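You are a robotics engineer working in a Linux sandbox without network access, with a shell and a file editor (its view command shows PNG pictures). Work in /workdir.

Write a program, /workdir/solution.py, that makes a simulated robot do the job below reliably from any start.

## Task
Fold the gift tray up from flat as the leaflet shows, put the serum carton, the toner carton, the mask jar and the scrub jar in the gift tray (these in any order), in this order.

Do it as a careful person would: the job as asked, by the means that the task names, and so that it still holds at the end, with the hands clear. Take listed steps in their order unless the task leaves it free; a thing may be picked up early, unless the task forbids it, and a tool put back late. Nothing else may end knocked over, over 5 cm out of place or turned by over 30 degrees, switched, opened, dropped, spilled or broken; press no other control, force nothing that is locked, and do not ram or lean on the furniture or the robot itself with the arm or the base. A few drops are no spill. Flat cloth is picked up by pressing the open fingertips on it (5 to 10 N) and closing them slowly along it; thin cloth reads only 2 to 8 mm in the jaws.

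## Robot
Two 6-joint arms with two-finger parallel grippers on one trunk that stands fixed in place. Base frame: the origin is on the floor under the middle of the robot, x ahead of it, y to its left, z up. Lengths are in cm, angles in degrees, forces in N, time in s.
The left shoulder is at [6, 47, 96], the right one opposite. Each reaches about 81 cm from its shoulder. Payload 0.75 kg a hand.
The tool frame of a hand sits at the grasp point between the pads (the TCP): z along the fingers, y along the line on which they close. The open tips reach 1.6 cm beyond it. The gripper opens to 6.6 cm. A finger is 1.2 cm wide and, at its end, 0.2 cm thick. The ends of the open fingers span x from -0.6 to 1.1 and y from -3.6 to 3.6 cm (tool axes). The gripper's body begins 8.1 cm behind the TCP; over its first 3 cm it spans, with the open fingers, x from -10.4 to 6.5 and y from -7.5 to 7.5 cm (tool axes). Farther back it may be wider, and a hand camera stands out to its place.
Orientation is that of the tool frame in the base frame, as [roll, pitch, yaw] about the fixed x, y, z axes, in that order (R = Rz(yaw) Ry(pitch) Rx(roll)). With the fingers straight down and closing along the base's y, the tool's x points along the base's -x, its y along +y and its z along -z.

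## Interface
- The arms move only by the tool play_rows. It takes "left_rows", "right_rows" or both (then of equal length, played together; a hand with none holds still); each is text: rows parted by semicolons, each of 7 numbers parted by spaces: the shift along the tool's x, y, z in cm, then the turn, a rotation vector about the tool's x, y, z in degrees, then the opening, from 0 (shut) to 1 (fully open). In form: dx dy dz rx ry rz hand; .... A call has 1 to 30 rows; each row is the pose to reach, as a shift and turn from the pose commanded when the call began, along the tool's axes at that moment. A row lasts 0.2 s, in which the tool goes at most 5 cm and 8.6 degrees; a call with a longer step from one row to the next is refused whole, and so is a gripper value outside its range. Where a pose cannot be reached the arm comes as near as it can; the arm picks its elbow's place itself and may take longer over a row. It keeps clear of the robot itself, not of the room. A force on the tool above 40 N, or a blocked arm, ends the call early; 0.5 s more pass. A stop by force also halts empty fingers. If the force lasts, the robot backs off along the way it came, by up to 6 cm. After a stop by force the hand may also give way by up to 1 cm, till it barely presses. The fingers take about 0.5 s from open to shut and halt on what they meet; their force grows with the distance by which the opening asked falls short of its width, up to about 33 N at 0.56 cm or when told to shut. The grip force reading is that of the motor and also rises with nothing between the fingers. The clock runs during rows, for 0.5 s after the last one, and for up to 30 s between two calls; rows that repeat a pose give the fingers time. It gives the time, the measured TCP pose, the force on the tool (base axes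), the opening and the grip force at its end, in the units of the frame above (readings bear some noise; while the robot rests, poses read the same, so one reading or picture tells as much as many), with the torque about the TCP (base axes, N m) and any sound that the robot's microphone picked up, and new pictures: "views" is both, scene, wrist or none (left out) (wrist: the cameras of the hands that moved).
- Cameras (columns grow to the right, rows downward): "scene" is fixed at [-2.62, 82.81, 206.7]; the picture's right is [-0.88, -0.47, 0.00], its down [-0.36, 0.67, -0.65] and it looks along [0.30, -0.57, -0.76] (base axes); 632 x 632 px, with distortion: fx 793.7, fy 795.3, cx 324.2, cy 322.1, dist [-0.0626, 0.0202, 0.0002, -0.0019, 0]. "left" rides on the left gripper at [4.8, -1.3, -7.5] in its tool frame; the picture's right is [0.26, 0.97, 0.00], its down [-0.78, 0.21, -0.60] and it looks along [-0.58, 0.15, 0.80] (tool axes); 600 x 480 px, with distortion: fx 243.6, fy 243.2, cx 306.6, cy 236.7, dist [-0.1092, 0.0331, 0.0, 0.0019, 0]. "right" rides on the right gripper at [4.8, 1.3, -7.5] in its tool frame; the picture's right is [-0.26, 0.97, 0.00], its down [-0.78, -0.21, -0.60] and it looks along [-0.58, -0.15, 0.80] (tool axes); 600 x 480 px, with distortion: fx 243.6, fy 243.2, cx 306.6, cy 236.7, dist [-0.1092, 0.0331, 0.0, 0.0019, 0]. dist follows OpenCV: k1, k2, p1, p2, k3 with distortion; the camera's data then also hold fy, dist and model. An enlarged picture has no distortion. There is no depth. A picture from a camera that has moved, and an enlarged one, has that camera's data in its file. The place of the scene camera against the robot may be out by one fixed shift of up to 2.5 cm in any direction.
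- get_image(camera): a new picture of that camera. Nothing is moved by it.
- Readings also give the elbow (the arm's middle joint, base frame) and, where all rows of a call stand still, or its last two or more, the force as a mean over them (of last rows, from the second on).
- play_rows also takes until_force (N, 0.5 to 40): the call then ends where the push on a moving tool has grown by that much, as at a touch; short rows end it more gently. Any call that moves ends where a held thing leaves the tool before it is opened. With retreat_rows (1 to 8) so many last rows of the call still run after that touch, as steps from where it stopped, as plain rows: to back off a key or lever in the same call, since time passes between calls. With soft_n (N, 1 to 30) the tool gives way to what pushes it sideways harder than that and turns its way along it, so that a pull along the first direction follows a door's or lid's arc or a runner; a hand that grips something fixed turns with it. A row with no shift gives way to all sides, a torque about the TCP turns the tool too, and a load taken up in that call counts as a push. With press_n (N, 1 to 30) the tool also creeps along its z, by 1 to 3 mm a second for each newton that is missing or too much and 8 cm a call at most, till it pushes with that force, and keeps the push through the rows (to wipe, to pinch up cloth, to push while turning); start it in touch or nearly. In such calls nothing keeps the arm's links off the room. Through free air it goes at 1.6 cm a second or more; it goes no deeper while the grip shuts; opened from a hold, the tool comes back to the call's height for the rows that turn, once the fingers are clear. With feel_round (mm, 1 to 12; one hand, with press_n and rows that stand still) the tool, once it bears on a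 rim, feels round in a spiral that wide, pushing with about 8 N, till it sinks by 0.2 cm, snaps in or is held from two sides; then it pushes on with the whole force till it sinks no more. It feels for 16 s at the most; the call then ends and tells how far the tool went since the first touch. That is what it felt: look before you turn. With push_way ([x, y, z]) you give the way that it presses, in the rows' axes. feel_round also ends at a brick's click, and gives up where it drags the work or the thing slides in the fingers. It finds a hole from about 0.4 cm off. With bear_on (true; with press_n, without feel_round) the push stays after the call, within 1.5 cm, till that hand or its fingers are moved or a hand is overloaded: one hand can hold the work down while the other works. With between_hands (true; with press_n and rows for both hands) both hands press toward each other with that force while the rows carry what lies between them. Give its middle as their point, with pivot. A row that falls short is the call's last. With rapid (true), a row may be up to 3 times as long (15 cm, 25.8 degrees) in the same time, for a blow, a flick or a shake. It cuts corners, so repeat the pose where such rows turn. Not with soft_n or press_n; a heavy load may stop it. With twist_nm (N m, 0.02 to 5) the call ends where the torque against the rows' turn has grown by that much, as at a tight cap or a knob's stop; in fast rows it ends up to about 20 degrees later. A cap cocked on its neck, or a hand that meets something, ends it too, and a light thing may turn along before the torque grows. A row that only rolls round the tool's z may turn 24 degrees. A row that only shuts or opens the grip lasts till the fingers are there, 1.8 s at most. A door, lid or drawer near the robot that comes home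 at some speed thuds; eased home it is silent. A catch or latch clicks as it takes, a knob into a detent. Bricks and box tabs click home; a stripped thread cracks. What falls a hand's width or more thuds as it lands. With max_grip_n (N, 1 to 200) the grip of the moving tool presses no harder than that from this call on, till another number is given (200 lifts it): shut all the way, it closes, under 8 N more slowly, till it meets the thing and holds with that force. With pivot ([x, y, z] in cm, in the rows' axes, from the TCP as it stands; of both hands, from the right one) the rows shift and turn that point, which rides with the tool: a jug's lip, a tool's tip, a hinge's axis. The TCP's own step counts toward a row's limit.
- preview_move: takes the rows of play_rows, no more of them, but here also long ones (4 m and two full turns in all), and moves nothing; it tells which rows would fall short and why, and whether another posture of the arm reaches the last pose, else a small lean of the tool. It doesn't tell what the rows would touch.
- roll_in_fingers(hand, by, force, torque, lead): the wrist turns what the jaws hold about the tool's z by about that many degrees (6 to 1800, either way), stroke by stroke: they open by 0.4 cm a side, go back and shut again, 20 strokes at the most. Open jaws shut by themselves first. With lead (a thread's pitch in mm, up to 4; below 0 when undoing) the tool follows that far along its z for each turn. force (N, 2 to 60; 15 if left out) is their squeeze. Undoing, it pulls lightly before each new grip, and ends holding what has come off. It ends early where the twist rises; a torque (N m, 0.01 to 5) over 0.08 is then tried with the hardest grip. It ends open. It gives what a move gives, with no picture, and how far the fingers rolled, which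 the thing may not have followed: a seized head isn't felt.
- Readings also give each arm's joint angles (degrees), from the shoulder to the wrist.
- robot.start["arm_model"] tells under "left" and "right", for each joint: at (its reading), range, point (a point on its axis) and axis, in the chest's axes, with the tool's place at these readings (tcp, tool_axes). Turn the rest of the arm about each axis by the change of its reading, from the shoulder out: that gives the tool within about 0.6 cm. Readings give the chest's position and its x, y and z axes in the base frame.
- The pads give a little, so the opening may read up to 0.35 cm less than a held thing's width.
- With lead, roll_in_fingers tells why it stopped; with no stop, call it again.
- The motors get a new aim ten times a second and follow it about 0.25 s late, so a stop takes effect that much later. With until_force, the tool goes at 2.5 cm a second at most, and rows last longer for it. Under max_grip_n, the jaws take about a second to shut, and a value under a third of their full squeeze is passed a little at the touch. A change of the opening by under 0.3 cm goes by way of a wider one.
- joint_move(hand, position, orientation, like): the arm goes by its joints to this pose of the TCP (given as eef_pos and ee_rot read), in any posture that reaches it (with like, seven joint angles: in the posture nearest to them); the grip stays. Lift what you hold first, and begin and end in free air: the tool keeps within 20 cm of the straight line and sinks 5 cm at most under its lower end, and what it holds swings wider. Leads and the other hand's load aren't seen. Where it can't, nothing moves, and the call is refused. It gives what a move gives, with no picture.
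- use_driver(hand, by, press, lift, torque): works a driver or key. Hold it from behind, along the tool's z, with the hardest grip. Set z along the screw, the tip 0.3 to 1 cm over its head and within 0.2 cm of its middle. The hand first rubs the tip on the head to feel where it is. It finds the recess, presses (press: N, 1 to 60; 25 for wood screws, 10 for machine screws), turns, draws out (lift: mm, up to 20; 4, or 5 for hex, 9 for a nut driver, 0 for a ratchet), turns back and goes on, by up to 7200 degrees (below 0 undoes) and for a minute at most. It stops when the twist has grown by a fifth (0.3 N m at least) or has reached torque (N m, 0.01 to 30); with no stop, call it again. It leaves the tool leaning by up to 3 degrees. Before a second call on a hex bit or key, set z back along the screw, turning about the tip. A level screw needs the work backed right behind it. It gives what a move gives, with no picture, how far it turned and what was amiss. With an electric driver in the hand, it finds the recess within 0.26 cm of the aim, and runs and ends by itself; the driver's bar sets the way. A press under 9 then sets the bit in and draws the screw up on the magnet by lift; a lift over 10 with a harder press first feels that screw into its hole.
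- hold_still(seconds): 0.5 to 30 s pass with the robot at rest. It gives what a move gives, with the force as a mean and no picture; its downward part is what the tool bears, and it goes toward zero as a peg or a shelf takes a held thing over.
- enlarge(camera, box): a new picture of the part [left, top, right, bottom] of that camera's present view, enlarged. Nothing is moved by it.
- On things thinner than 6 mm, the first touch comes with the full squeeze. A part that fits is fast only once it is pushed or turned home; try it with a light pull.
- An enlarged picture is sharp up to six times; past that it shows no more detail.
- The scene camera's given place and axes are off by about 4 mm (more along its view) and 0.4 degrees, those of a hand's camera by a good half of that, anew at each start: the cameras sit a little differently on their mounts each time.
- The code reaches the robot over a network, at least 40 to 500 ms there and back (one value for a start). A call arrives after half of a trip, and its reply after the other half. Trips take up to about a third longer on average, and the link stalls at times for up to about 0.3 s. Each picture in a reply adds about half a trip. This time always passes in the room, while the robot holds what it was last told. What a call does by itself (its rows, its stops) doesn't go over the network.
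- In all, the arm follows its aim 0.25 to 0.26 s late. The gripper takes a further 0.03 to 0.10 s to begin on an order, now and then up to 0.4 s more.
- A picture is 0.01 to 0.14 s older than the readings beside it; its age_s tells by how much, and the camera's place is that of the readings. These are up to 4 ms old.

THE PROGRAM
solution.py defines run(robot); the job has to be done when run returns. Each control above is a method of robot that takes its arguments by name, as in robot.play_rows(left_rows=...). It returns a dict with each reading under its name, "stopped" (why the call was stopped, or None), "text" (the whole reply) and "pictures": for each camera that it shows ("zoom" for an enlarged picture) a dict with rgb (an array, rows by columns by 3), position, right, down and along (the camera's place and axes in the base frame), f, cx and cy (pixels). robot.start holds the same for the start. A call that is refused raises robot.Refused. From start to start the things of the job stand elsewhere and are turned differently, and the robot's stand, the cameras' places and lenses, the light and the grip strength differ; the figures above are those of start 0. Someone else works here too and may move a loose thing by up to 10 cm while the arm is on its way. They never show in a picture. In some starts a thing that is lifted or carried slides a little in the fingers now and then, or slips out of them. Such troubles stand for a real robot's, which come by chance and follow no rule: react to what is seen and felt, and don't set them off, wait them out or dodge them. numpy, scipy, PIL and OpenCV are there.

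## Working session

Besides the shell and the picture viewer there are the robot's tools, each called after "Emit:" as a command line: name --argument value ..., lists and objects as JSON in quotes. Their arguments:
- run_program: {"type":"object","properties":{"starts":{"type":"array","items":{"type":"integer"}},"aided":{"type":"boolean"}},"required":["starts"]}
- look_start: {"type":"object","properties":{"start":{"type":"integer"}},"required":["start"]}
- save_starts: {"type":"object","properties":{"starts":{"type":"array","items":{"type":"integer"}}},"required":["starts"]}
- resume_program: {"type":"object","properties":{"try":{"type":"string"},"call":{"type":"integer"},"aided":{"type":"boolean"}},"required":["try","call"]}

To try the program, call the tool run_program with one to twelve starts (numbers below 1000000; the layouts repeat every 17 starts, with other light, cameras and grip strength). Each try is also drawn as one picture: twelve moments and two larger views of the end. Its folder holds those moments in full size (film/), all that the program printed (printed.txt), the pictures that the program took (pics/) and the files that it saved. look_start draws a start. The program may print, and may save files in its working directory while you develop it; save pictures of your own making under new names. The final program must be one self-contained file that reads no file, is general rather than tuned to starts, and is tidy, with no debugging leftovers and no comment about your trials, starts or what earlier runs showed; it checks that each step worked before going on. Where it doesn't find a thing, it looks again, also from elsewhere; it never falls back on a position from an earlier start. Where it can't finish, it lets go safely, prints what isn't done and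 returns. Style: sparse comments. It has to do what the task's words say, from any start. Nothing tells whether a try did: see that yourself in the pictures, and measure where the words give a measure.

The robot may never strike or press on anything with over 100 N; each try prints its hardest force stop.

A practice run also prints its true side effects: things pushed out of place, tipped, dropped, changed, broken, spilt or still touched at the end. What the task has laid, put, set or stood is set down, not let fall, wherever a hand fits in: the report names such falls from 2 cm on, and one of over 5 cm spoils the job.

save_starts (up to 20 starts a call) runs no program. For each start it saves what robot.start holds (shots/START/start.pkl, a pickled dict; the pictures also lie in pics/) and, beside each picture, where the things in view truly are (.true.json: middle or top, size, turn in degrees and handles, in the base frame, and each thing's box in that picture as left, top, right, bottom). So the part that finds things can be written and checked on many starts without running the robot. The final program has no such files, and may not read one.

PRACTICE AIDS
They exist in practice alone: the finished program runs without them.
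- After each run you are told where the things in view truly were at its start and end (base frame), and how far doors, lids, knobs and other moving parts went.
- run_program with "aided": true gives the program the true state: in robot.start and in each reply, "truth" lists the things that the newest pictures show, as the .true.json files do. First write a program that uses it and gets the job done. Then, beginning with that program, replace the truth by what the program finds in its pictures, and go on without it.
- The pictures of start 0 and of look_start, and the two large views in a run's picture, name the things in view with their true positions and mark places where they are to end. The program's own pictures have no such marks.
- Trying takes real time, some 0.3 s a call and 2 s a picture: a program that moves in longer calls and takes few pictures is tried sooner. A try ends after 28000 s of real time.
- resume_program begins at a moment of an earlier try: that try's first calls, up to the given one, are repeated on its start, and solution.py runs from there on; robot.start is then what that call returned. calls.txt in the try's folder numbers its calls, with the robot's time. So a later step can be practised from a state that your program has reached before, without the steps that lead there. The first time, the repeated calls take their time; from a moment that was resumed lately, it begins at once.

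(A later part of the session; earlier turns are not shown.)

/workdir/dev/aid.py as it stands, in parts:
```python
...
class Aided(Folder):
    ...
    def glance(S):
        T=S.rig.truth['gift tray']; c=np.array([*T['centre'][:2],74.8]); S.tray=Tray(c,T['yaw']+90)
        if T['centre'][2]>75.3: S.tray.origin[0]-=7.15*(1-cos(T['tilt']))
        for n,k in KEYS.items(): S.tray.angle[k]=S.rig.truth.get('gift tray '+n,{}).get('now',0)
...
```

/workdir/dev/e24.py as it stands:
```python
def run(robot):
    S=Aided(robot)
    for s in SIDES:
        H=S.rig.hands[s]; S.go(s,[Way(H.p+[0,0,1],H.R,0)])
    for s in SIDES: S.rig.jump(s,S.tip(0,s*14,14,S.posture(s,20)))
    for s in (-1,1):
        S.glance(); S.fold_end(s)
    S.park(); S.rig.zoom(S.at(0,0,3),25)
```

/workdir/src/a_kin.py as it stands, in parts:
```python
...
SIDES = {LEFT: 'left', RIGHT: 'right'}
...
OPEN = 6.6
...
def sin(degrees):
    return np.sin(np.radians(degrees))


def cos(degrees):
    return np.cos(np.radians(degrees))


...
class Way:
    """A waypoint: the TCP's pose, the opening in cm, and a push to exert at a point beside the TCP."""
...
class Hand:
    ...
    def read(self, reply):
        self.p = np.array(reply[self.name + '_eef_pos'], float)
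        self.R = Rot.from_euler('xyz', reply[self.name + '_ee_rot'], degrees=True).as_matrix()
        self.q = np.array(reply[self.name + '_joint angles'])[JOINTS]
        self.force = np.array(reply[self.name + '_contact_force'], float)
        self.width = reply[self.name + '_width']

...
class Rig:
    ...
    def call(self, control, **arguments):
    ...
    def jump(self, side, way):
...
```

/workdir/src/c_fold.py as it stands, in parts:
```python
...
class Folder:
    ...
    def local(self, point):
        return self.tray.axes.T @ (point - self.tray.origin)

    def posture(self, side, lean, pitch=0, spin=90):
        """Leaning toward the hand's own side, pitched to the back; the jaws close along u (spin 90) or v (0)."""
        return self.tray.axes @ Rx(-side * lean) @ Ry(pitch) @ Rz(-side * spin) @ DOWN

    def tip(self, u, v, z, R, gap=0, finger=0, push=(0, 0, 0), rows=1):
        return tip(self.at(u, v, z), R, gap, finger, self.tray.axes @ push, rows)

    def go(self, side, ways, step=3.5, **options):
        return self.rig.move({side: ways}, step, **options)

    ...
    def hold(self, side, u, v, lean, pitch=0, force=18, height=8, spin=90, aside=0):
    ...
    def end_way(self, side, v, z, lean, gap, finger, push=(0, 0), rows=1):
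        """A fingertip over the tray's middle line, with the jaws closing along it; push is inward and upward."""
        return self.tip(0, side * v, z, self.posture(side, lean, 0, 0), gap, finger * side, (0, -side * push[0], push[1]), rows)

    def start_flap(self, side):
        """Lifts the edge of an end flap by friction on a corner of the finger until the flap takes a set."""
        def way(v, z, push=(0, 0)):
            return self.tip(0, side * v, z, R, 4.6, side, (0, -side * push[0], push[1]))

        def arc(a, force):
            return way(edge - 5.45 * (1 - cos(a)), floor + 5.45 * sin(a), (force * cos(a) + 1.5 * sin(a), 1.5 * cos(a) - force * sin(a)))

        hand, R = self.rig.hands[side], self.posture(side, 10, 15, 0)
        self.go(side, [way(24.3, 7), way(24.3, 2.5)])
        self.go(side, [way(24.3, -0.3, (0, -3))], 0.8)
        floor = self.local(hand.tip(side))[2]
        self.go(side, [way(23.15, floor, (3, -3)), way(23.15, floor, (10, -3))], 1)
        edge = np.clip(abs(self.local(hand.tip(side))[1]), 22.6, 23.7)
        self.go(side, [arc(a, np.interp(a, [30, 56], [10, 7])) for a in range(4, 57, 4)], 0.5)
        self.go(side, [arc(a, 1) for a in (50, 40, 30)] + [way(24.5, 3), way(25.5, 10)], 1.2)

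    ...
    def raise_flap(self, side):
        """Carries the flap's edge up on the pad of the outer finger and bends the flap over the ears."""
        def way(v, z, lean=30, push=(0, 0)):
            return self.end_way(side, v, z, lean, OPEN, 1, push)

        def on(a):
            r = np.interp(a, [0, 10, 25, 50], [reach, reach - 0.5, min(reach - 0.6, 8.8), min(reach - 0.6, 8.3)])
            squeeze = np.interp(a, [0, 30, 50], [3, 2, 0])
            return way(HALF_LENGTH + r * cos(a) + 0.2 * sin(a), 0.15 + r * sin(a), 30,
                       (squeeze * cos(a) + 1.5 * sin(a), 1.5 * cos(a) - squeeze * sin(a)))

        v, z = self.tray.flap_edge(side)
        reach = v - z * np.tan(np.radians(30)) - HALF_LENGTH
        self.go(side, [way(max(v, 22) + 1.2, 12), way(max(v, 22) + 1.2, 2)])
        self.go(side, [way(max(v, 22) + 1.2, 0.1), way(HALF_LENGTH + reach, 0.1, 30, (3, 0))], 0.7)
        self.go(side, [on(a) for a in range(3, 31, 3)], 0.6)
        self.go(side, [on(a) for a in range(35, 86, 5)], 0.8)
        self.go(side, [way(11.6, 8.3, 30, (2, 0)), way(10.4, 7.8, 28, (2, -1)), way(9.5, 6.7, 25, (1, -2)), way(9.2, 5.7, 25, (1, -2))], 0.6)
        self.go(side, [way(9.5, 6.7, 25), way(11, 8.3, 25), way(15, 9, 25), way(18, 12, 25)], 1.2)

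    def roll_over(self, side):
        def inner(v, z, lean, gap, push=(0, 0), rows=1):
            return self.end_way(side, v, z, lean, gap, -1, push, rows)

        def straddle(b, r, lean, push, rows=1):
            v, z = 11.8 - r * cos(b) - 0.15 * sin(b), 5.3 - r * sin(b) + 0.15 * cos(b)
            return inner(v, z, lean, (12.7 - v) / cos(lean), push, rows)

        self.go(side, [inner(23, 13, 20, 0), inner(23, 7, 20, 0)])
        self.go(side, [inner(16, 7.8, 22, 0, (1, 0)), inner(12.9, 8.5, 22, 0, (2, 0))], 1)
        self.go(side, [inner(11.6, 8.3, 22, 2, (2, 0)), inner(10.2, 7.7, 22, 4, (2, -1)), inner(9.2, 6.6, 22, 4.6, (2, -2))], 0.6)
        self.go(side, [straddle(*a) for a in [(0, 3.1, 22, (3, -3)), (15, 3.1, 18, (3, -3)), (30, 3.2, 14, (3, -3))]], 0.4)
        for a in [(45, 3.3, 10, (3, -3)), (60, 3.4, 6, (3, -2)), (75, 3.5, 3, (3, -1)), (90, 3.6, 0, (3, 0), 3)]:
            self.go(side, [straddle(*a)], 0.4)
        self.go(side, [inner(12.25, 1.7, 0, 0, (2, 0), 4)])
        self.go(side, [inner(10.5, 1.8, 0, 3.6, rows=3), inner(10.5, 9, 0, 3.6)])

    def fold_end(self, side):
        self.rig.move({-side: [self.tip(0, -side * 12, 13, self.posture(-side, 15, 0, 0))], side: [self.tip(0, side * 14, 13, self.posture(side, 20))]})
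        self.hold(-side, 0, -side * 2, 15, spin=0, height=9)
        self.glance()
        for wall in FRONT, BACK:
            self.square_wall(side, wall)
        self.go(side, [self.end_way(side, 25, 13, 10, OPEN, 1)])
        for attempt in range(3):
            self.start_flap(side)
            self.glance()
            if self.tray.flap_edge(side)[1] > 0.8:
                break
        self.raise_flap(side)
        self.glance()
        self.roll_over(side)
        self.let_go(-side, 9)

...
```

Emit:
resume_program --try "044_start7" --call 82 --aided true

```text
start 7: the program ran to its end; ended at 364 s after 82 calls; force stops 0; side effects: none; picture: runs/047_start7/film.png
truly, at the start (base frame, cm): gift tray middle [38.6, -2.1, 74.9], turned -90.0 degrees; serum carton middle [33.0, 35.6, 76.3], turned 27.0 degrees; gift tray inside top [39.0, -2.1, 75.1], turned -90.0 degrees; toner carton middle [47.7, -38.5, 76.5], turned -43.0 degrees; mask jar middle [48.2, 32.8, 76.8], turned -82.0 degrees; scrub jar middle [52.5, -24.9, 76.8], turned -165.0 degrees; gift tray right outer wall middle [38.7, -17.2, 74.9], turned to 0.0 degrees (shut 90.0, open 0.0); gift tray right wall top middle [38.7, -20.1, 74.9], turned to -0.0 degrees (shut 90.0, open 0.0); gift tray right inner wall middle [38.8, -22.9, 74.9], turned to 0.0 degrees (shut 90.0, open 0.0); gift tray right front ear middle [29.1, -17.6, 74.9], turned to 0.0 degrees (shut 90.0, open 0.0); gift tray right back ear middle [48.3, -17.4, 74.9], turned to 0.0 degrees (shut 90.0, open 0.0); gift tray left front ear middle [28.9, 13.3, 74.9], turned to 0.0 degrees (shut 90.0, open 0.0); gift tray left outer wall middle [38.5, 13.1, 74.9], turned to 0.0 degrees (shut 90.0,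 open 0.0); gift tray left wall top middle [38.4, 16.0, 74.9], turned to -0.0 degrees (shut 90.0, open 0.0); blue work board middle [40.6, -2.1, 74.4], turned -90.0 degrees; gift tray left inner wall middle [38.4, 18.8, 74.9], turned to -0.0 degrees (shut 90.0, open 0.0)
truly, at the end (base frame, cm): gift tray middle [39.4, -2.7, 74.9], turned -91.0 degrees; serum carton middle [33.0, 35.7, 76.3], turned 26.0 degrees; gift tray inside top [39.8, -2.7, 75.1], turned -91.0 degrees; toner carton middle [47.7, -38.8, 76.5], turned -42.0 degrees; scrub jar middle [52.5, -24.9, 76.8], turned -165.0 degrees; gift tray left inner wall middle [39.7, 12.5, 81.4], turned to 71.8 degrees (shut 90.0, open 0.0); gift tray left wall top middle [39.7, 13.6, 79.0], turned to 1.5 degrees (shut 90.0, open 0.0); gift tray left outer wall middle [39.7, 11.6, 76.8], turned to 47.5 degrees (shut 90.0, open 0.0); gift tray right back ear middle [43.4, -16.2, 77.4], turned to 67.7 degrees (shut 90.0, open 0.0); gift tray left back ear middle [43.6, 9.6, 77.4], turned to 87.6 degrees (shut 90.0, open 0.0); gift tray left front ear middle [35.8, 9.7, 77.3], turned to 88.5 degrees (shut 90.0, open 0.0); gift tray right front ear middle [35.3, -15.1, 77.3], turned to 85.1 degrees (shut 90.0, open 0.0); gift tray right outer wall middle [39.2, -17.8, 75.0], turned to 0.1 degrees (shut 90.0, open 0.0); gift tray right wall top middle [39.1, -20.7, 75.0], turned to 0.3 degrees (shut 90.0, open 0.0); gift tray right inner wall middle [39.1, -23.6, 75.0], turned to 0.2 degrees (shut 90.0, open 0.0); gift tray front wall middle [32.4, -2.6, 77.5], turned to 91.5 degrees (shut 90.0, open 0.0)
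truly, parts that move: gift tray right outer wall turns from 90 (shut) to 0 (open) degrees: 0 at the start, 0 to 0.4 on the way, 0.1 at the end; gift tray right wall top turns from 90 (shut) to 0 (open) degrees: -0 at the start, -0 to 0.7 on the way, 0.3 at the end; gift tray right inner wall turns from 90 (shut) to 0 (open) degrees: 0 at the start, 0 to 0.9 on the way, 0.2 at the end; gift tray right front ear turns from 90 (shut) to 0 (open) degrees: 0 at the start, 0 to 93.4 on the way, 85.1 at the end; gift tray right back ear turns from 90 (shut) to 0 (open) degrees: 0 at the start, 0 to 85.8 on the way, 67.7 at the end; gift tray left front ear turns from 90 (shut) to 0 (open) degrees: 0 at the start, 0 to 100.8 on the way, 88.5 at the end; gift tray left outer wall turns from 90 (shut) to 0 (open) degrees: 0 at the start, 0 to 85.2 on the way, 47.5 at the end; gift tray left wall top turns from 90 (shut) to 0 (open) degrees: -0 at the start, -0.5 to 12.6 on the way, 1.5 at the end
e=68 rfe=85 T39.4,-2.8,-1
[67] raise_flap l [ 0.1  7.7 11.3][-0.  13.3  7.9] e[ 0.  -0.   0.2] F[-4.  7.  1.] q5=42 bw=90 fw=90 lbe=88 lfe=88 liw=52 low=65 lwt=7 rbe=68 rfe=85 T39.4,-2.7,-1
[68] raise_flap l [-0.1  3.1  8.6][-0.2  9.   5.8] e[-0.1 -0.1  0.1] F[-3.  5.  4.] q5=45 bw=90 fw=90 lbe=89 lfe=89 liw=85 low=84 lwt=12 rbe=68 rfe=85 T39.4,-2.7,-1
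[69] raise_flap l [-0.  12.  14.9][-0. 18. 12.] e[-0.   0.   0.1] F[ 5. -5. -1.] q5=50 bw=90 fw=90 lbe=87 lfe=89 liw=42 low=42 rbe=68 rfe=85 T39.4,-2.7,-1
[70] roll_over l [ 0.1 23.2  7.2] e[0.1 0.2 0.2] F[ 1. -1.  4.] q5=43 bw=90 fw=90 lbe=87 lfe=89 liw=42 low=42 rbe=68 rfe=85 T39.4,-2.7,-1
[71] roll_over l [-0.3 12.4  8.5] e[-0.3 -0.5  0. ] F[-4.  6.  1.] q5=45 bw=90 fw=90 lbe=89 lfe=89 liw=48 low=73 lwt=3 rbe=68 rfe=85 T39.4,-2.7,-1
[72] roll_over l [-0.3  7.9  7.6][-0.3 12.6  5.6] e[-0.3 -1.   0.9] F[-3.  4. 10.] q5=42 bw=90 fw=90 lbe=89 lfe=89 liw=98 low=76 lwt=13 rbe=68 rfe=85 T39.4,-2.7,-1
[73] roll_over l [0.1 7.2 5.7][ 0.1 10.8  4.6] e[ 0.1 -1.7  1.8] F[-3.  2. 16.] q5=46 bw=90 fw=92 lbe=89 lfe=101 liw=116 low=81 lwt=11 rbe=68 rfe=85 T39.4,-2.7,-1
[74] roll_over l [-0.2  7.1  5.1][-0.2 10.2  4.3] e[-0.3 -2.3  2. ] F[-2.  1. 16.] q5=49 bw=90 fw=92 lbe=89 lfe=101 liw=117 low=82 lwt=10 rbe=68 rfe=85 T39.4,-2.7,-1
[75] roll_over l [-0.2  7.5  4.7][-0.2 10.   4.2] e[-0.3 -2.4  2.2] F[-2.  2. 17.] q5=52 bw=90 fw=92 lbe=89 lfe=101 liw=118 low=82 lwt=10 rbe=68 rfe=85 T39.5,-2.7,-1
[76] roll_over l [-0.2  8.   4.3][-0.2  9.8  4. ] e[-0.2 -2.7  2.3] F[-1. -0. 16.] q5=54 bw=90 fw=92 lbe=89 lfe=101 liw=118 low=84 lwt=10 rbe=68 rfe=85 T39.5,-2.7,-1
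[77] roll_over l [-0.2  8.7  3.9][-0.2  9.7  3.8] e[-0.3 -2.8  2.1] F[ 1. -4. 12.] q5=57 bw=90 fw=92 lbe=89 lfe=100 liw=121 low=85 lwt=9 rbe=68 rfe=85 T39.5,-2.7,-1
[78] roll_over l [-0.3  9.6  3.5] e[-0.3 -2.6  1.9] F[  7. -12.   8.] q5=57 bw=90 fw=92 lbe=89 lfe=98 liw=123 low=85 lwt=9 rbe=68 rfe=85 T39.5,-2.7,-1
[79] roll_over l [ 0.  10.6  8.9][ 0.  14.2  8.9] e[ 0.   0.1 -0.1] F[ 2. -1. -2.] q5=68 bw=90 fw=92 lbe=88 lfe=88 liw=72 low=48 rbe=68 rfe=85 T39.4,-2.7,-1
[80] let_go r [-0.5 -2.3  9. ] e[-0.1 -0.1 -0. ] F[-0. -0. -2.] q5=54 bw=90 fw=92 lbe=88 lfe=88 liw=72 low=48 rbe=68 rfe=85 T39.4,-2.7,-1
[81] park l [-0.1 14.  12.9] e[-0.1  0.  -0.1] F[ 6. -4. -1.] q5=53 bw=90 fw=92 lbe=88 lfe=88 liw=72 low=48 rbe=68 rfe=85 T39.4,-2.7,-1
[81] park r [  0.1 -14.   13.1] e[0.1 0.  0.1] F[6. 4. 0.] q5=51 bw=90 fw=92 lbe=88 lfe=88 liw=72 low=48 rbe=68 rfe=85 T39.4,-2.7,-1
```

```bash
cd /workdir; ./pr 047 "hold|start_flap|raise_flap l|>>" | sed -e 's/lbe=.. lfe=..//' -e 's/rbe=.. rfe=..//' -e 's/bw=.. fw=..//' | grep -v -E "^\[(2[1-9]|30)\]"
```

```text
[6] hold l [-0.1 1.9 2.4] e[-0.1 -0.1 -0.1] F[1 -0 2.]    T39.1,-2.8,-1
[7] hold l [-0.4 2.3 0 ] e[-0.4 0.3 -0.3] F[-4 4 12.]    T39.1,-2.8,-1
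[8] hold l [-0.4 2.3 0 ] e[-0.4 0.3 0.2] F[-5 2 26.]    T39.1,-2.8,-1
[16] start_flap r [0.1 -24.3 2.5][0.1 -19.8 3.3] e[0.1 0 0 ] F[1 1 2.]    T39.1,-2.8,-1
[17] start_flap r [-0.2 -24.5 -0.3][-0.2 -20 0.4] e[-0.2 -0.2 -0 ] F[-1 -0 10.]    T39.1,-2.8,-1
[18] start_flap r [0.1 -23 -0.3][0.6 -18 0.8] e[0.4 0.3 0.2] F[-4 -24 6.]    T39.1,-2.8,-1
[19] start_flap r [-0.9 -18.4 4.1][-0.8 -13.9 5.1] e[-0.8 2 0 ] F[-1 -1 -3.]    T39.1,-2.8,-1
[20] start_flap r [-0.1 -25.5 9.9][-0.1 -21 10.8] e[-0.1 -0 -0 ] F[-1 -0 -3.]    T39.1,-2.8,-1
[49] hold r [-0.2 -2 2.4] e[-0.2 0.1 -0.1] F[0 1 2.]    T39.3,-2.5,-1
[50] hold r [-0.4 -2.3 0.3] e[-0.4 -0.3 -0 ] F[-4 -4 14.]    T39.3,-2.5,-1
[51] hold r [-0.4 -2.3 0.2] e[-0.4 -0.3 0.1] F[-4 -3 29.]    T39.3,-2.5,-1
[59] start_flap l [0.1 19.9 3.4][0.1 24.4 2.6] e[0.1 0.1 0.1] F[0 -1 2.]    T39.3,-2.5,-1
[60] start_flap l [0 20 0.6][0 24.6 -0.2] e[0 0.3 0.1] F[0 0 10.]    T39.3,-2.5,-1
[61] start_flap l [0.6 18.1 1 ][0.1 23 -0.2] e[0.4 -0.2 0.1] F[-1 23 4.]    T39.4,-2.7,-1
[62] start_flap l [-0.8 13.7 6.2][-0.9 18.2 5.1] e[-0.8 -2.3 0.9] F[-6 5 0.]   liw=34  T39.4,-2.8,-1
[63] start_flap l [-0.1 20.9 10.7][-0.1 25.4 9.9] e[-0.1 -0.1 -0.1] F[-1 0 -3.]   liw=32  T39.4,-2.8,-1
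[64] raise_flap l [-0 17.9 5.3][-0 23.6 2 ] e[-0 -0 -0.] F[0 -0 2.]   liw=32  T39.4,-2.8,-1
[65] raise_flap l [-0.2 14.5 3.7][-0.3 20.1 0.3] e[-0.2 -0.6 0.2] F[-3 3 3.]   liw=37 lwt=2  T39.4,-2.8,-1
[66] raise_flap l [-0.2 13.2 7.3][-0.4 18.8 3.9] e[-0.3 -0.4 -0.1] F[0 1 -6.]   liw=41 low=23 lwt=4  T39.4,-2.8,-1
[67] raise_flap l [0.1 7.7 11.3][-0 13.3 7.9] e[0 -0 0.2] F[-4 7 1.]   liw=52 low=65 lwt=7  T39.4,-2.7,-1
[68] raise_flap l [-0.1 3.1 8.6][-0.2 9 5.8] e[-0.1 -0.1 0.1] F[-3 5 4.]   liw=85 low=84 lwt=12  T39.4,-2.7,-1
[69] raise_flap l [-0 12 14.9][-0 18 12.] e[-0 0 0.1] F[5 -5 -1.]   liw=42 low=42  T39.4,-2.7,-1
```

```bash
cd /workdir; cat > dev/e26.py <<'E'
def run(robot):
    S=Aided(robot); side=-1
    for s in SIDES:
        H=S.rig.hands[s]; S.go(s,[Way(H.p+[0,0,1],H.R,0)])
    for s in SIDES: S.rig.jump(s,S.tip(0,s*14,14,S.posture(s,20)))
    S.go(1,[S.tip(0,12,13,S.posture(1,15,0,0))])
    S.hold(1,0,2,15,spin=0,height=9)
    hand=S.rig.hands[side]
    S.go(side,[S.end_way(side,25,13,10,OPEN,1)])
    for lean,pitch,force,down in [(10,15,7,3),(10,15,7,9),(25,10,6,8)]:
        S.glance(); print('==',lean,pitch,force,down)
        R=S.posture(side,lean,pitch,0)
        def way(v,z,push=(0,0)): return S.tip(0,side*v,z,R,OPEN,side,(0,-side*push[0],push[1]))
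        def arc(a, force):
            return way(edge - 5.45 * (1 - cos(a)), floor + 5.45 * sin(a), (force * cos(a) + 1.5 * sin(a), 1.5 * cos(a) - force * sin(a)))
        S.go(side,[way(24.3,2.5)]); S.go(side,[way(24.3,-0.3,(0,-3))],0.8)
        floor=S.local(hand.tip(side))[2]
        S.go(side,[way(23.15,floor,(3,-down)),way(23.15,floor,(force,-down))],1)
        S.rig.call('enlarge',camera='right',box=[180,160,280,250])
        edge=np.clip(abs(S.local(hand.tip(side))[1]),22.6,23.7)
        for a in (6,12,18,24,29,34,40):
            S.go(side,[arc(a-3,force),arc(a,force)],0.5)
            if S.rig.truth['gift tray right inner wall']['now']<1: break
            if a in (12,24,29): S.rig.call('enlarge',camera='right',box=[180,160,280,250])
        S.go(side,[way(24.5,3)])
E
RES=7 ./mk2 dev/e26.py
```

```text
(no output)
```

Emit:
resume_program --try "044_start7" --call 82 --aided true

```text
start 7: the program ran to its end; ended at 239 s after 42 calls; force stops 0; side effects: gift tray is still touched; picture: runs/048_start7/film.png
truly, at the start (base frame, cm): gift tray middle [38.6, -2.1, 74.9], turned -90.0 degrees; serum carton middle [33.0, 35.6, 76.3], turned 27.0 degrees; gift tray inside top [39.0, -2.1, 75.1], turned -90.0 degrees; toner carton middle [47.7, -38.5, 76.5], turned -43.0 degrees; mask jar middle [48.2, 32.8, 76.8], turned -82.0 degrees; scrub jar middle [52.5, -24.9, 76.8], turned -165.0 degrees; gift tray right outer wall middle [38.7, -17.2, 74.9], turned to 0.0 degrees (shut 90.0, open 0.0); gift tray right wall top middle [38.7, -20.1, 74.9], turned to -0.0 degrees (shut 90.0, open 0.0); gift tray right inner wall middle [38.8, -22.9, 74.9], turned to 0.0 degrees (shut 90.0, open 0.0); gift tray right front ear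 middle [29.1, -17.6, 74.9], turned to 0.0 degrees (shut 90.0, open 0.0); gift tray right back ear middle [48.3, -17.4, 74.9], turned to 0.0 degrees (shut 90.0, open 0.0); gift tray left front ear middle [28.9, 13.3, 74.9], turned to 0.0 degrees (shut 90.0, open 0.0); gift tray left outer wall middle [38.5, 13.1, 74.9], turned to 0.0 degrees (shut 90.0, open 0.0); gift tray left wall top middle [38.4, 16.0, 74.9], turned to -0.0 degrees (shut 90.0, open 0.0); blue work board middle [40.6, -2.1, 74.4], turned -90.0 degrees; gift tray left inner wall middle [38.4, 18.8, 74.9], turned to -0.0 degrees (shut 90.0, open 0.0)
truly, at the end (base frame, cm): gift tray middle [39.2, -2.7, 74.9], turned -91.0 degrees; serum carton middle [33.0, 35.6, 76.3], turned 26.0 degrees; gift tray inside top [39.6, -2.7, 75.1], turned -91.0 degrees; toner carton middle [47.6, -38.7, 76.5], turned -42.0 degrees; mask jar middle [48.2, 32.8, 76.8], turned -82.0 degrees; scrub jar middle [52.5, -24.9, 76.8], turned -165.0 degrees; blue work board middle [40.6, -2.1, 74.4], turned -90.0 degrees; gift tray right inner wall middle [38.8, -23.5, 75.5], turned to 12.5 degrees (shut 90.0, open 0.0); gift tray right wall top middle [38.9, -20.7, 75.0], turned to -1.2 degrees (shut 90.0, open 0.0); gift tray front wall middle [31.7, -2.6, 77.5], turned to 82.0 degrees (shut 90.0, open 0.0); gift tray back wall middle [46.7, -2.8, 77.5], turned to 82.4 degrees (shut 90.0, open 0.0); gift tray right outer wall middle [38.9, -17.8, 75.0], turned to 0.2 degrees (shut 90.0, open 0.0); gift tray left front ear middle [35.1, 9.9, 77.8], turned to 85.9 degrees (shut 90.0, open 0.0); gift tray left back ear middle [43.7, 9.7, 77.8], turned to 86.6 degrees (shut 90.0, open 0.0); gift tray right back ear middle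 [43.3, -15.2, 77.8], turned to 85.7 degrees (shut 90.0, open 0.0); gift tray right front ear middle [34.6, -15.0, 77.8], turned to 87.3 degrees (shut 90.0, open 0.0)
truly, parts that move: gift tray right outer wall turns from 90 (shut) to 0 (open) degrees: 0 at the start, 0 to 1.1 on the way, 0.2 at the end; gift tray right wall top turns from 90 (shut) to 0 (open) degrees: -0 at the start, -1.2 to 14.9 on the way, -1.2 at the end; gift tray right inner wall turns from 90 (shut) to 0 (open) degrees: 0 at the start, -0.1 to 36.1 on the way, 12.5 at the end; gift tray right front ear turns from 90 (shut) to 0 (open) degrees: 0 at the start, 0 to 87.3 on the way, 87.3 at the end; gift tray right back ear turns from 90 (shut) to 0 (open) degrees: 0 at the start, 0 to 85.8 on the way, 85.7 at the end; gift tray left front ear turns from 90 (shut) to 0 (open) degrees: 0 at the start, 0 to 86 on the way, 85.9 at the end; gift tray left outer wall turns from 90 (shut) to 0 (open) degrees: 0 at the start, 0 to 0.1 on the way, 0.1 at the end; gift tray left wall top turns from 90 (shut) to 0 (open) degrees: -0 at the start, -0 to -0 on the way, 0 at the end
. -0.  7.] q5=55 bw=82 fw=82 lbe=87 lfe=86 rbe=86 rfe=87 T39.1,-2.8,-1
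[21] run r [ -0.1 -23.   -0.3][  0.3 -16.5   1. ] e[0.2 0.1 0. ] F[ -6. -18.  12.] q5=55 bw=82 fw=82 lbe=87 lfe=86 rbe=86 rfe=87 T39.1,-2.8,-1
[23] run r [ -0.1 -22.9  -0.1][  0.4 -16.5   1.3] e[ 0.2 -0.1 -0.2] F[ -2. -19.  -4.] q5=56 bw=82 fw=82 lbe=87 lfe=86 rbe=86 rfe=87 T39.1,-2.8,-1
[24] run r [ -0.1 -22.9   0.6][  0.5 -16.4   2. ] e[ 0.2 -0.1 -0.1] F[ -1. -19.  -0.] q5=57 bw=82 fw=82 lbe=87 lfe=86 rbe=86 rfe=87 riw=5 rwt=4 T39.1,-2.7,-1
[26] run r [ -0.2 -21.4   1.5][  0.3 -15.    3. ] e[0.1 1.1 0.3] F[ 2. -2. -3.] q5=57 bw=82 fw=82 lbe=87 lfe=86 rbe=86 rfe=87 T39.1,-2.7,-1
[27] run r [  0.2 -24.5   2.9][  0.2 -18.    4.1] e[ 0.2 -0.  -0. ] F[ 6.  4. -4.] q5=59 bw=82 fw=82 lbe=87 lfe=86 rbe=86 rfe=87 T39.1,-2.7,-1
== 25 10 6 8
[28] run r [  0.1 -24.3   2.5][  0.1 -18.3   5.3] e[ 0.1 -0.  -0. ] F[ 5.  2. -3.] q5=49 bw=82 fw=82 lbe=87 lfe=86 rbe=86 rfe=87 T39.1,-2.7,-1
[29] run r [ -0.1 -24.6  -0.3][ -0.1 -18.6   2.4] e[-0.1 -0.3 -0. ] F[-2. -1.  8.] q5=46 bw=82 fw=82 lbe=87 lfe=86 rbe=86 rfe=87 T39.2,-2.7,-1
[30] run r [  0.2 -23.3  -0.3][  0.5 -17.4   2.6] e[ 0.4 -0.2  0. ] F[ -6. -13.  13.] q5=46 bw=82 fw=82 lbe=87 lfe=86 rbe=86 rfe=87 T39.2,-2.7,-1
[32] run r [  0.2 -23.3   0.3][  0.7 -17.4   3.2] e[ 0.4 -0.1  0. ] F[  4. -11.  -3.] q5=46 bw=82 fw=82 lbe=87 lfe=86 rbe=86 rfe=87 riw=2 rwt=2 T39.2,-2.7,-1
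[33] run r [  0.2 -23.1   0.9][  0.7 -17.3   3.9] e[ 0.4 -0.1  0.1] F[ -0. -14.  -2.] q5=47 bw=82 fw=82 lbe=87 lfe=86 rbe=86 rfe=87 riw=7 rwt=6 T39.2,-2.7,-1
[35] run r [  0.2 -22.9   1.6][  0.8 -17.1   4.6] e[ 0.5 -0.1  0.3] F[ -3. -14.  -0.] q5=48 bw=82 fw=82 lbe=87 lfe=86 rbe=86 rfe=87 riw=10 rwt=10 T39.2,-2.7,-1
[36] run r [  0.3 -22.7   2.2][  0.8 -16.8   5.2] e[ 0.5 -0.   0.3] F[ -3. -14.   0.] q5=49 bw=82 fw=82 lbe=87 lfe=86 rbe=86 rfe=87 riw=14 rwt=14 T39.2,-2.7,-1
[38] run r [  0.3 -22.4   2.6][  0.7 -16.5   5.6] e[0.5 0.  0.3] F[ -3. -12.   1.] q5=49 bw=82 fw=82 lbe=87 lfe=86 rbe=86 rfe=87 riw=18 rwt=15 T39.2,-2.7,-1
[40] run r [  0.3 -21.8   3.3][  0.7 -16.    6.3] e[0.5 0.4 0.6] F[ -1. -11.   1.] q5=49 bw=82 fw=82 lbe=87 lfe=86 rbe=86 rfe=87 riw=29 rwt=15 T39.2,-2.7,-1
[41] run r [  0.3 -21.4   3.7][  0.6 -15.6   6.8] e[0.5 0.4 0.6] F[-1. -9.  2.] q5=49 bw=82 fw=82 lbe=87 lfe=86 rbe=86 rfe=87 riw=36 rwt=15 T39.2,-2.7,-1
[42] run r [ -0.  -24.5   2.9][ -0.  -18.6   5.7] e[-0.  -0.  -0.1] F[ 5.  2. -3.] q5=50 bw=82 fw=82 lbe=87 lfe=86 rbe=86 rfe=87 riw=12 T39.2,-2.7,-1
```

```bash
cd /workdir; ./pr 048 "==|run r" | sed -e 's/bw=.*rfe=..//' ; ls runs/048*/pics/*.png; ./mont 400 4 runs/048*/pics/*zoom*.png
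```

```text
[2] run r [-0.4 -13.8 14.2] e[-0.2 -0.1 0.1] F[-1 -1 -3.] lbe=87 lfe=86 rbe=86 rfe=87 T39.1,-2.8,-1
[9] run r [-0.1 -24.9 13 ][-0.1 -18.4 14.1] e[-0.1 0.1 -0 ] F[4 2 -1.]  T39.1,-2.8,-1
== 10 15 7 3
[10] run r [-0 -24.6 2.6][-0 -18.1 3.7] e[-0 -0.3 0.1] F[-6 -2 2.]  T39.1,-2.8,-1
[11] run r [0.1 -24.6 -0.3][0 -18.1 0.8] e[0 -0.3 -0 ] F[1 0 6.]  T39.1,-2.8,-1
[12] run r [-0.2 -23 -0.3][0.3 -16.5 1 ] e[0.1 0.1 0.1] F[-3 -18 6.]  T39.1,-2.8,-1
[14] run r [-0.2 -22.9 -0 ][0.3 -16.5 1.4] e[0 -0.1 -0.2] F[-0 -18 -4.]  T39.1,-2.8,-1
[15] run r [-0.2 -22.9 0.5][0.3 -16.5 1.9] e[0.1 -0.2 -0.2] F[-3 -19 -2.]  riw=5 rwt=4 T39.1,-2.8,-1
[17] run r [-0.4 -21 1.5][0.1 -14.6 3.1] e[-0.1 1.5 0.3] F[0 -1 -3.]  T39.1,-2.8,-1
[18] run r [0 -24.4 2.9][0.1 -17.9 4.1] e[0 0.1 -0.1] F[4 3 -3.]  T39.1,-2.8,-1
== 10 15 7 9
[19] run r [-0.1 -24.2 2.5][-0.1 -17.7 3.7] e[-0.1 0.1 0 ] F[-5 -3 2.]  T39.1,-2.8,-1
[20] run r [-0.1 -24.3 -0.3][-0.1 -17.8 0.8] e[-0.1 0 0 ] F[1 -0 7.]  T39.1,-2.8,-1
[21] run r [-0.1 -23 -0.3][0.3 -16.5 1 ] e[0.2 0.1 0 ] F[-6 -18 12.]  T39.1,-2.8,-1
[23] run r [-0.1 -22.9 -0.1][0.4 -16.5 1.3] e[0.2 -0.1 -0.2] F[-2 -19 -4.]  T39.1,-2.8,-1
[24] run r [-0.1 -22.9 0.6][0.5 -16.4 2 ] e[0.2 -0.1 -0.1] F[-1 -19 -0.]  riw=5 rwt=4 T39.1,-2.7,-1
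[26] run r [-0.2 -21.4 1.5][0.3 -15 3 ] e[0.1 1.1 0.3] F[2 -2 -3.]  T39.1,-2.7,-1
[27] run r [0.2 -24.5 2.9][0.2 -18 4.1] e[0.2 -0 -0 ] F[6 4 -4.]  T39.1,-2.7,-1
== 25 10 6 8
[28] run r [0.1 -24.3 2.5][0.1 -18.3 5.3] e[0.1 -0 -0 ] F[5 2 -3.]  T39.1,-2.7,-1
[29] run r [-0.1 -24.6 -0.3][-0.1 -18.6 2.4] e[-0.1 -0.3 -0 ] F[-2 -1 8.]  T39.2,-2.7,-1
[30] run r [0.2 -23.3 -0.3][0.5 -17.4 2.6] e[0.4 -0.2 0 ] F[-6 -13 13.]  T39.2,-2.7,-1
[32] run r [0.2 -23.3 0.3][0.7 -17.4 3.2] e[0.4 -0.1 0 ] F[4 -11 -3.]  riw=2 rwt=2 T39.2,-2.7,-1
[33] run r [0.2 -23.1 0.9][0.7 -17.3 3.9] e[0.4 -0.1 0.1] F[-0 -14 -2.]  riw=7 rwt=6 T39.2,-2.7,-1
[35] run r [0.2 -22.9 1.6][0.8 -17.1 4.6] e[0.5 -0.1 0.3] F[-3 -14 -0.]  riw=10 rwt=10 T39.2,-2.7,-1
[36] run r [0.3 -22.7 2.2][0.8 -16.8 5.2] e[0.5 -0 0.3] F[-3 -14 0.]  riw=14 rwt=14 T39.2,-2.7,-1
[38] run r [0.3 -22.4 2.6][0.7 -16.5 5.6] e[0.5 0 0.3] F[-3 -12 1.]  riw=18 rwt=15 T39.2,-2.7,-1
[40] run r [0.3 -21.8 3.3][0.7 -16 6.3] e[0.5 0.4 0.6] F[-1 -11 1.]  riw=29 rwt=15 T39.2,-2.7,-1
[41] run r [0.3 -21.4 3.7][0.6 -15.6 6.8] e[0.5 0.4 0.6] F[-1 -9 2.]  riw=36 rwt=15 T39.2,-2.7,-1
[42] run r [-0 -24.5 2.9][-0 -18.6 5.7] e[-0 -0 -0.1] F[5 2 -3.]  riw=12 T39.2,-2.7,-1
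runs/048_start7/pics/124_zoom.png
runs/048_start7/pics/128_zoom.png
runs/048_start7/pics/134_zoom.png
runs/048_start7/pics/138_zoom.png
runs/048_start7/pics/144_zoom.png
runs/048_start7/pics/147_zoom.png
runs/048_start7/pics/151_zoom.png
runs/048_start7/pics/153_zoom.png
```

View /tmp/m.png

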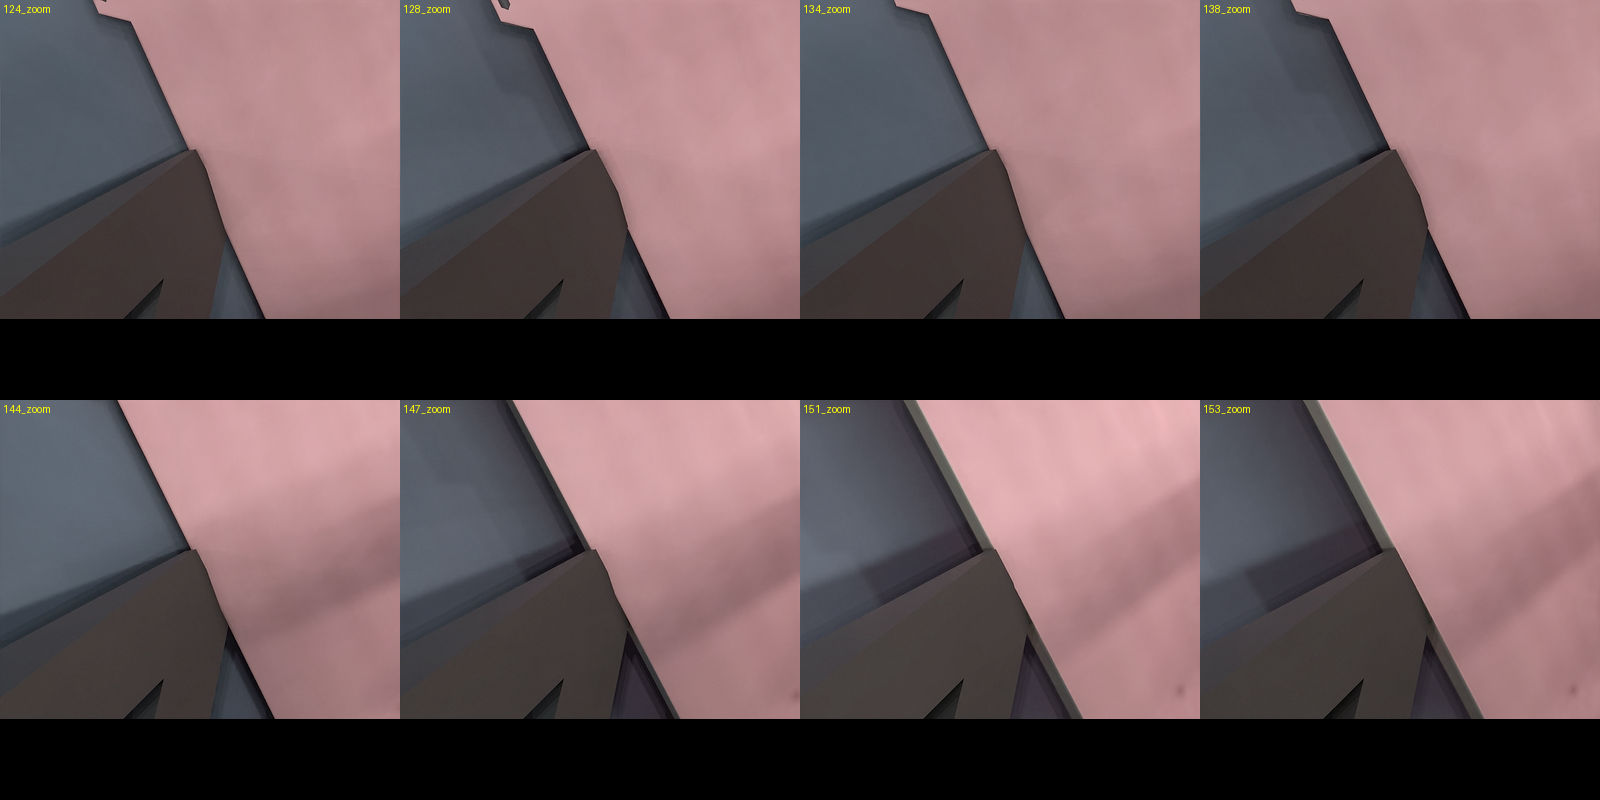

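```bash
cd /workdir; python - <<'E'
s=open('src/c_fold.py').read()
s=s.replace("self.posture(side, 10, 15, 0)","self.posture(side, 25, 10, 0)")
s=s.replace('''        self.go(side, [way(23.15, floor, (3, -3)), way(23.15, floor, (10, -3))], 1)''','''        self.go(side, [way(23.15, floor, (3, -5)), way(23.15, floor, (6, -5))], 1)''')
s=s.replace("[arc(a, np.interp(a, [30, 56], [10, 7])) for a in range(4, 57, 4)]","[arc(a, np.interp(a, [15, 45], [6, 4])) for a in range(4, 49, 4)]")
s=s.replace("[arc(a, 1) for a in (50, 40, 30)]","[arc(a, 0) for a in (40, 30)]")
s=s.replace("self.tip(0, side * v, z, R, 4.6, side,","self.tip(0, side * v, z, R, OPEN, side,")
s=s.replace("r = np.interp(a, [0, 10, 25, 50], [reach, reach - 0.5, min(reach - 0.6, 8.8), min(reach - 0.6, 8.3)])","r = np.interp(a, [0, 10, 25, 60], [reach, reach - 0.5, min(reach - 0.8, 8.6), 7])")
s=s.replace("[way(11.6, 8.3, 30, (2, 0)), way(10.4, 7.8, 28, (2, -1)), way(9.5, 6.7, 25, (1, -2)), way(9.2, 5.7, 25, (1, -2))]","[way(12.7, 7, 30, (5, 0)), way(11.5, 6.9, 30, (5, -2)), way(10.3, 6.3, 28, (3, -3)), way(9.5, 5.6, 25, (2, -3))]")
s=s.replace('''        self.go(side, [inner(23, 13, 20, 0), inner(23, 7, 20, 0)])
        self.go(side, [inner(16, 7.8, 22, 0, (1, 0)), inner(12.9, 8.5, 22, 0, (2, 0))], 1)
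        self.go(side, [inner(11.6, 8.3, 22, 2, (2, 0)), inner(10.2, 7.7, 22, 4, (2, -1)), inner(9.2, 6.6, 22, 4.6, (2, -2))], 0.6)''','''        self.go(side, [inner(22, 13, 22, 0), inner(22, 5.5, 22, 0)])
        self.go(side, [inner(16, 6.3, 22, 0, (1, 0)), inner(12.7, 7, 22, 0, (3, 0))], 1)
        self.go(side, [inner(11.5, 6.9, 22, 2, (4, -1)), inner(10.3, 6.5, 22, 3.2, (3, -2)), inner(9.3, 6, 22, 4.2, (3, -3))], 0.6)''')
s=s.replace("self.go(side, [self.end_way(side, 25, 13, 10, OPEN, 1)])","self.go(side, [self.end_way(side, 25, 10, 25, OPEN, 1)])")
open('src/c_fold.py','w').write(s)
E
RES=7 ./mk2 dev/e24.py
```

```text
(no output)
```

Emit:
resume_program --try "044_start7" --call 82 --aided true

```text
start 7: the program ran to its end; ended at 350 s after 80 calls; force stops 0; side effects: none; picture: runs/049_start7/film.png
truly, at the start (base frame, cm): gift tray middle [38.6, -2.1, 74.9], turned -90.0 degrees; serum carton middle [33.0, 35.6, 76.3], turned 27.0 degrees; gift tray inside top [39.0, -2.1, 75.1], turned -90.0 degrees; toner carton middle [47.7, -38.5, 76.5], turned -43.0 degrees; mask jar middle [48.2, 32.8, 76.8], turned -82.0 degrees; scrub jar middle [52.5, -24.9, 76.8], turned -165.0 degrees; gift tray right outer wall middle [38.7, -17.2, 74.9], turned to 0.0 degrees (shut 90.0, open 0.0); gift tray right wall top middle [38.7, -20.1, 74.9], turned to -0.0 degrees (shut 90.0, open 0.0); gift tray right inner wall middle [38.8, -22.9, 74.9], turned to 0.0 degrees (shut 90.0, open 0.0); gift tray right front ear middle [29.1, -17.6, 74.9], turned to 0.0 degrees (shut 90.0, open 0.0); gift tray right back ear middle [48.3, -17.4, 74.9], turned to 0.0 degrees (shut 90.0, open 0.0); gift tray left front ear middle [28.9, 13.3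, 74.9], turned to 0.0 degrees (shut 90.0, open 0.0); gift tray left outer wall middle [38.5, 13.1, 74.9], turned to 0.0 degrees (shut 90.0, open 0.0); gift tray left wall top middle [38.4, 16.0, 74.9], turned to -0.0 degrees (shut 90.0, open 0.0); blue work board middle [40.6, -2.1, 74.4], turned -90.0 degrees; gift tray left inner wall middle [38.4, 18.8, 74.9], turned to -0.0 degrees (shut 90.0, open 0.0)
truly, at the end (base frame, cm): gift tray middle [39.4, -2.8, 74.9], turned -91.0 degrees; serum carton middle [33.0, 35.6, 76.3], turned 26.0 degrees; gift tray inside top [39.8, -2.8, 75.1], turned -91.0 degrees; toner carton middle [47.7, -38.8, 76.5], turned -42.0 degrees; mask jar middle [48.3, 32.7, 76.8], turned -82.0 degrees; scrub jar middle [52.5, -24.9, 76.8], turned -165.0 degrees; gift tray left inner wall middle [39.6, 10.8, 81.2], turned to 30.9 degrees (shut 90.0, open 0.0); gift tray right inner wall middle [39.2, -16.9, 81.1], turned to 31.2 degrees (shut 90.0, open 0.0); gift tray right wall top middle [39.2, -18.8, 79.0], turned to 57.9 degrees (shut 90.0, open 0.0); gift tray left outer wall middle [39.6, 11.4, 77.0], turned to 51.8 degrees (shut 90.0, open 0.0); gift tray right outer wall middle [39.2, -17.1, 76.8], turned to 46.1 degrees (shut 90.0, open 0.0); gift tray left front ear middle [35.7, 9.7, 77.4], turned to 87.5 degrees (shut 90.0, open 0.0); gift tray left back ear middle [43.6, 9.5, 77.4], turned to 87.9 degrees (shut 90.0, open 0.0); gift tray right front ear middle [35.3, -15.1, 77.4], turned to 87.6 degrees (shut 90.0, open 0.0); gift tray right back ear middle [43.2, -15.2, 77.4], turned to 87.6 degrees (shut 90.0, open 0.0); gift tray front wall middle [32.3, -2.7, 77.5], turned to 90.0 degrees (shut 90.0, open 0.0)
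truly, parts that move: gift tray right outer wall turns from 90 (shut) to 0 (open) degrees: 0 at the start, 0 to 90.5 on the way, 46.1 at the end; gift tray right wall top turns from 90 (shut) to 0 (open) degrees: -0 at the start, -0 to 99.3 on the way, 57.9 at the end; gift tray right inner wall turns from 90 (shut) to 0 (open) degrees: 0 at the start, 0 to 57.7 on the way, 31.2 at the end; gift tray right front ear turns from 90 (shut) to 0 (open) degrees: 0 at the start, 0 to 90.4 on the way, 87.6 at the end; gift tray right back ear turns from 90 (shut) to 0 (open) degrees: 0 at the start, 0 to 90 on the way, 87.6 at the end; gift tray left front ear turns from 90 (shut) to 0 (open) degrees: 0 at the start, 0 to 92.3 on the way, 87.5 at the end; gift tray left outer wall turns from 90 (shut) to 0 (open) degrees: 0 at the start, 0 to 90.5 on the way, 51.8 at the end; gift tray left wall top turns from 90 (shut) to 0 (open) degrees: -0 at the start, -0 to 99.8 on the way, 57.8 at the end
50 bw=91 fw=90 lbe=90 lfe=90 low=90 lwt=40 rbe=88 rfe=88 riw=33 row=48 rwt=64 T39.4,-2.8,-1
[67] roll_over l [ 0.1 22.2  5.3] e[ 0.1  0.2 -0.2] F[ 0. -1.  2.] q5=39 bw=91 fw=90 lbe=90 lfe=90 low=48 lwt=40 rbe=88 rfe=88 riw=33 row=48 rwt=64 T39.4,-2.8,-1
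[68] roll_over l [-0.4 12.   7. ] e[-0.4 -0.6  0. ] F[-4.  6.  1.] q5=43 bw=91 fw=90 lbe=89 lfe=89 liw=2 low=82 lwt=43 rbe=88 rfe=88 riw=33 row=48 rwt=64 T39.4,-2.8,-1
[69] roll_over l [-0.4  9.   5.7][-0.4 12.8  4.1] e[-0.4 -0.3 -0.3] F[-4.  6.  4.] q5=42 bw=91 fw=90 lbe=90 lfe=90 liw=7 low=90 lwt=74 rbe=88 rfe=88 riw=33 row=48 rwt=64 T39.4,-2.8,-1
[70] roll_over l [0.  8.8 3.8][-0.  12.7  2.8] e[ 0.  -0.1 -0. ] F[-5.  9.  7.] q5=46 bw=91 fw=90 lbe=90 lfe=90 liw=12 low=90 lwt=99 rbe=88 rfe=88 riw=33 row=48 rwt=64 T39.4,-2.8,-1
[71] roll_over l [0.1 9.3 3.1][ 0.1 12.6  2.5] e[ 0.1 -0.1  0. ] F[-3. 10.  7.] q5=50 bw=91 fw=90 lbe=90 lfe=90 liw=28 low=90 lwt=100 rbe=88 rfe=88 riw=33 row=48 rwt=64 T39.4,-2.8,-1
   >> stopped in row 2 (left hand): the held thing left the tool; the commanded pose is now the measured one
[73] roll_over l [ 0.1 10.   2.6][ 0.1 12.6  2.3] e[0.1 0.  0.2] F[-2. 11.  7.] q5=53 bw=91 fw=90 lbe=90 lfe=90 liw=45 low=90 lwt=100 rbe=88 rfe=88 riw=33 row=48 rwt=64 T39.4,-2.8,-1
[74] roll_over l [-0.3 10.5  2.2][-0.3 12.6  2. ] e[-0.3 -0.1  0.2] F[-6. 10.  7.] q5=55 bw=90 fw=90 lbe=92 lfe=92 liw=58 low=90 lwt=99 rbe=88 rfe=88 riw=33 row=48 rwt=64 T39.4,-2.8,-1
[75] roll_over l [-0.2 10.5  2.1][-0.3 12.6  2.1] e[-0.2 -0.5  0.4] F[-7. 11.  8.] q5=58 bw=90 fw=90 lbe=92 lfe=92 liw=58 low=90 lwt=99 rbe=88 rfe=88 riw=33 row=48 rwt=64 T39.4,-2.8,-1
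[76] roll_over l [-0.2 10.5  2.1][-0.3 12.6  2.1] e[-0.2 -0.6  0.4] F[ 4. -3.  4.] q5=58 bw=90 fw=90 lbe=91 lfe=91 liw=58 low=90 lwt=99 rbe=88 rfe=88 riw=33 row=48 rwt=64 T39.4,-2.8,-1
[77] roll_over l [-0.2 10.6  8.8][-0.2 14.2  8.8] e[-0.2  0.1 -0.2] F[-0. -0. -3.] q5=68 bw=90 fw=90 lbe=88 lfe=88 liw=31 low=52 lwt=58 rbe=88 rfe=88 riw=33 row=48 rwt=64 T39.4,-2.8,-1
[78] let_go r [-0.2 -2.7  8.7] e[-0.1 -0.  -0.3] F[-1. -1. -3.] q5=54 bw=90 fw=90 lbe=88 lfe=88 liw=31 low=52 lwt=58 rbe=88 rfe=88 riw=31 row=48 rwt=64 T39.4,-2.8,-1
[79] park l [-0.2 14.3 12.8] e[-0.1  0.3 -0.2] F[ 6. -5. -2.] q5=53 bw=90 fw=90 lbe=88 lfe=88 liw=31 low=52 lwt=58 rbe=88 rfe=88 riw=31 row=46 rwt=58 T39.4,-2.8,-1
[79] park r [ -0.1 -14.   13. ] e[-0.1  0.1 -0. ] F[ 5.  4. -1.] q5=50 bw=90 fw=90 lbe=88 lfe=88 liw=31 low=52 lwt=58 rbe=88 rfe=88 riw=31 row=46 rwt=58 T39.4,-2.8,-1
```

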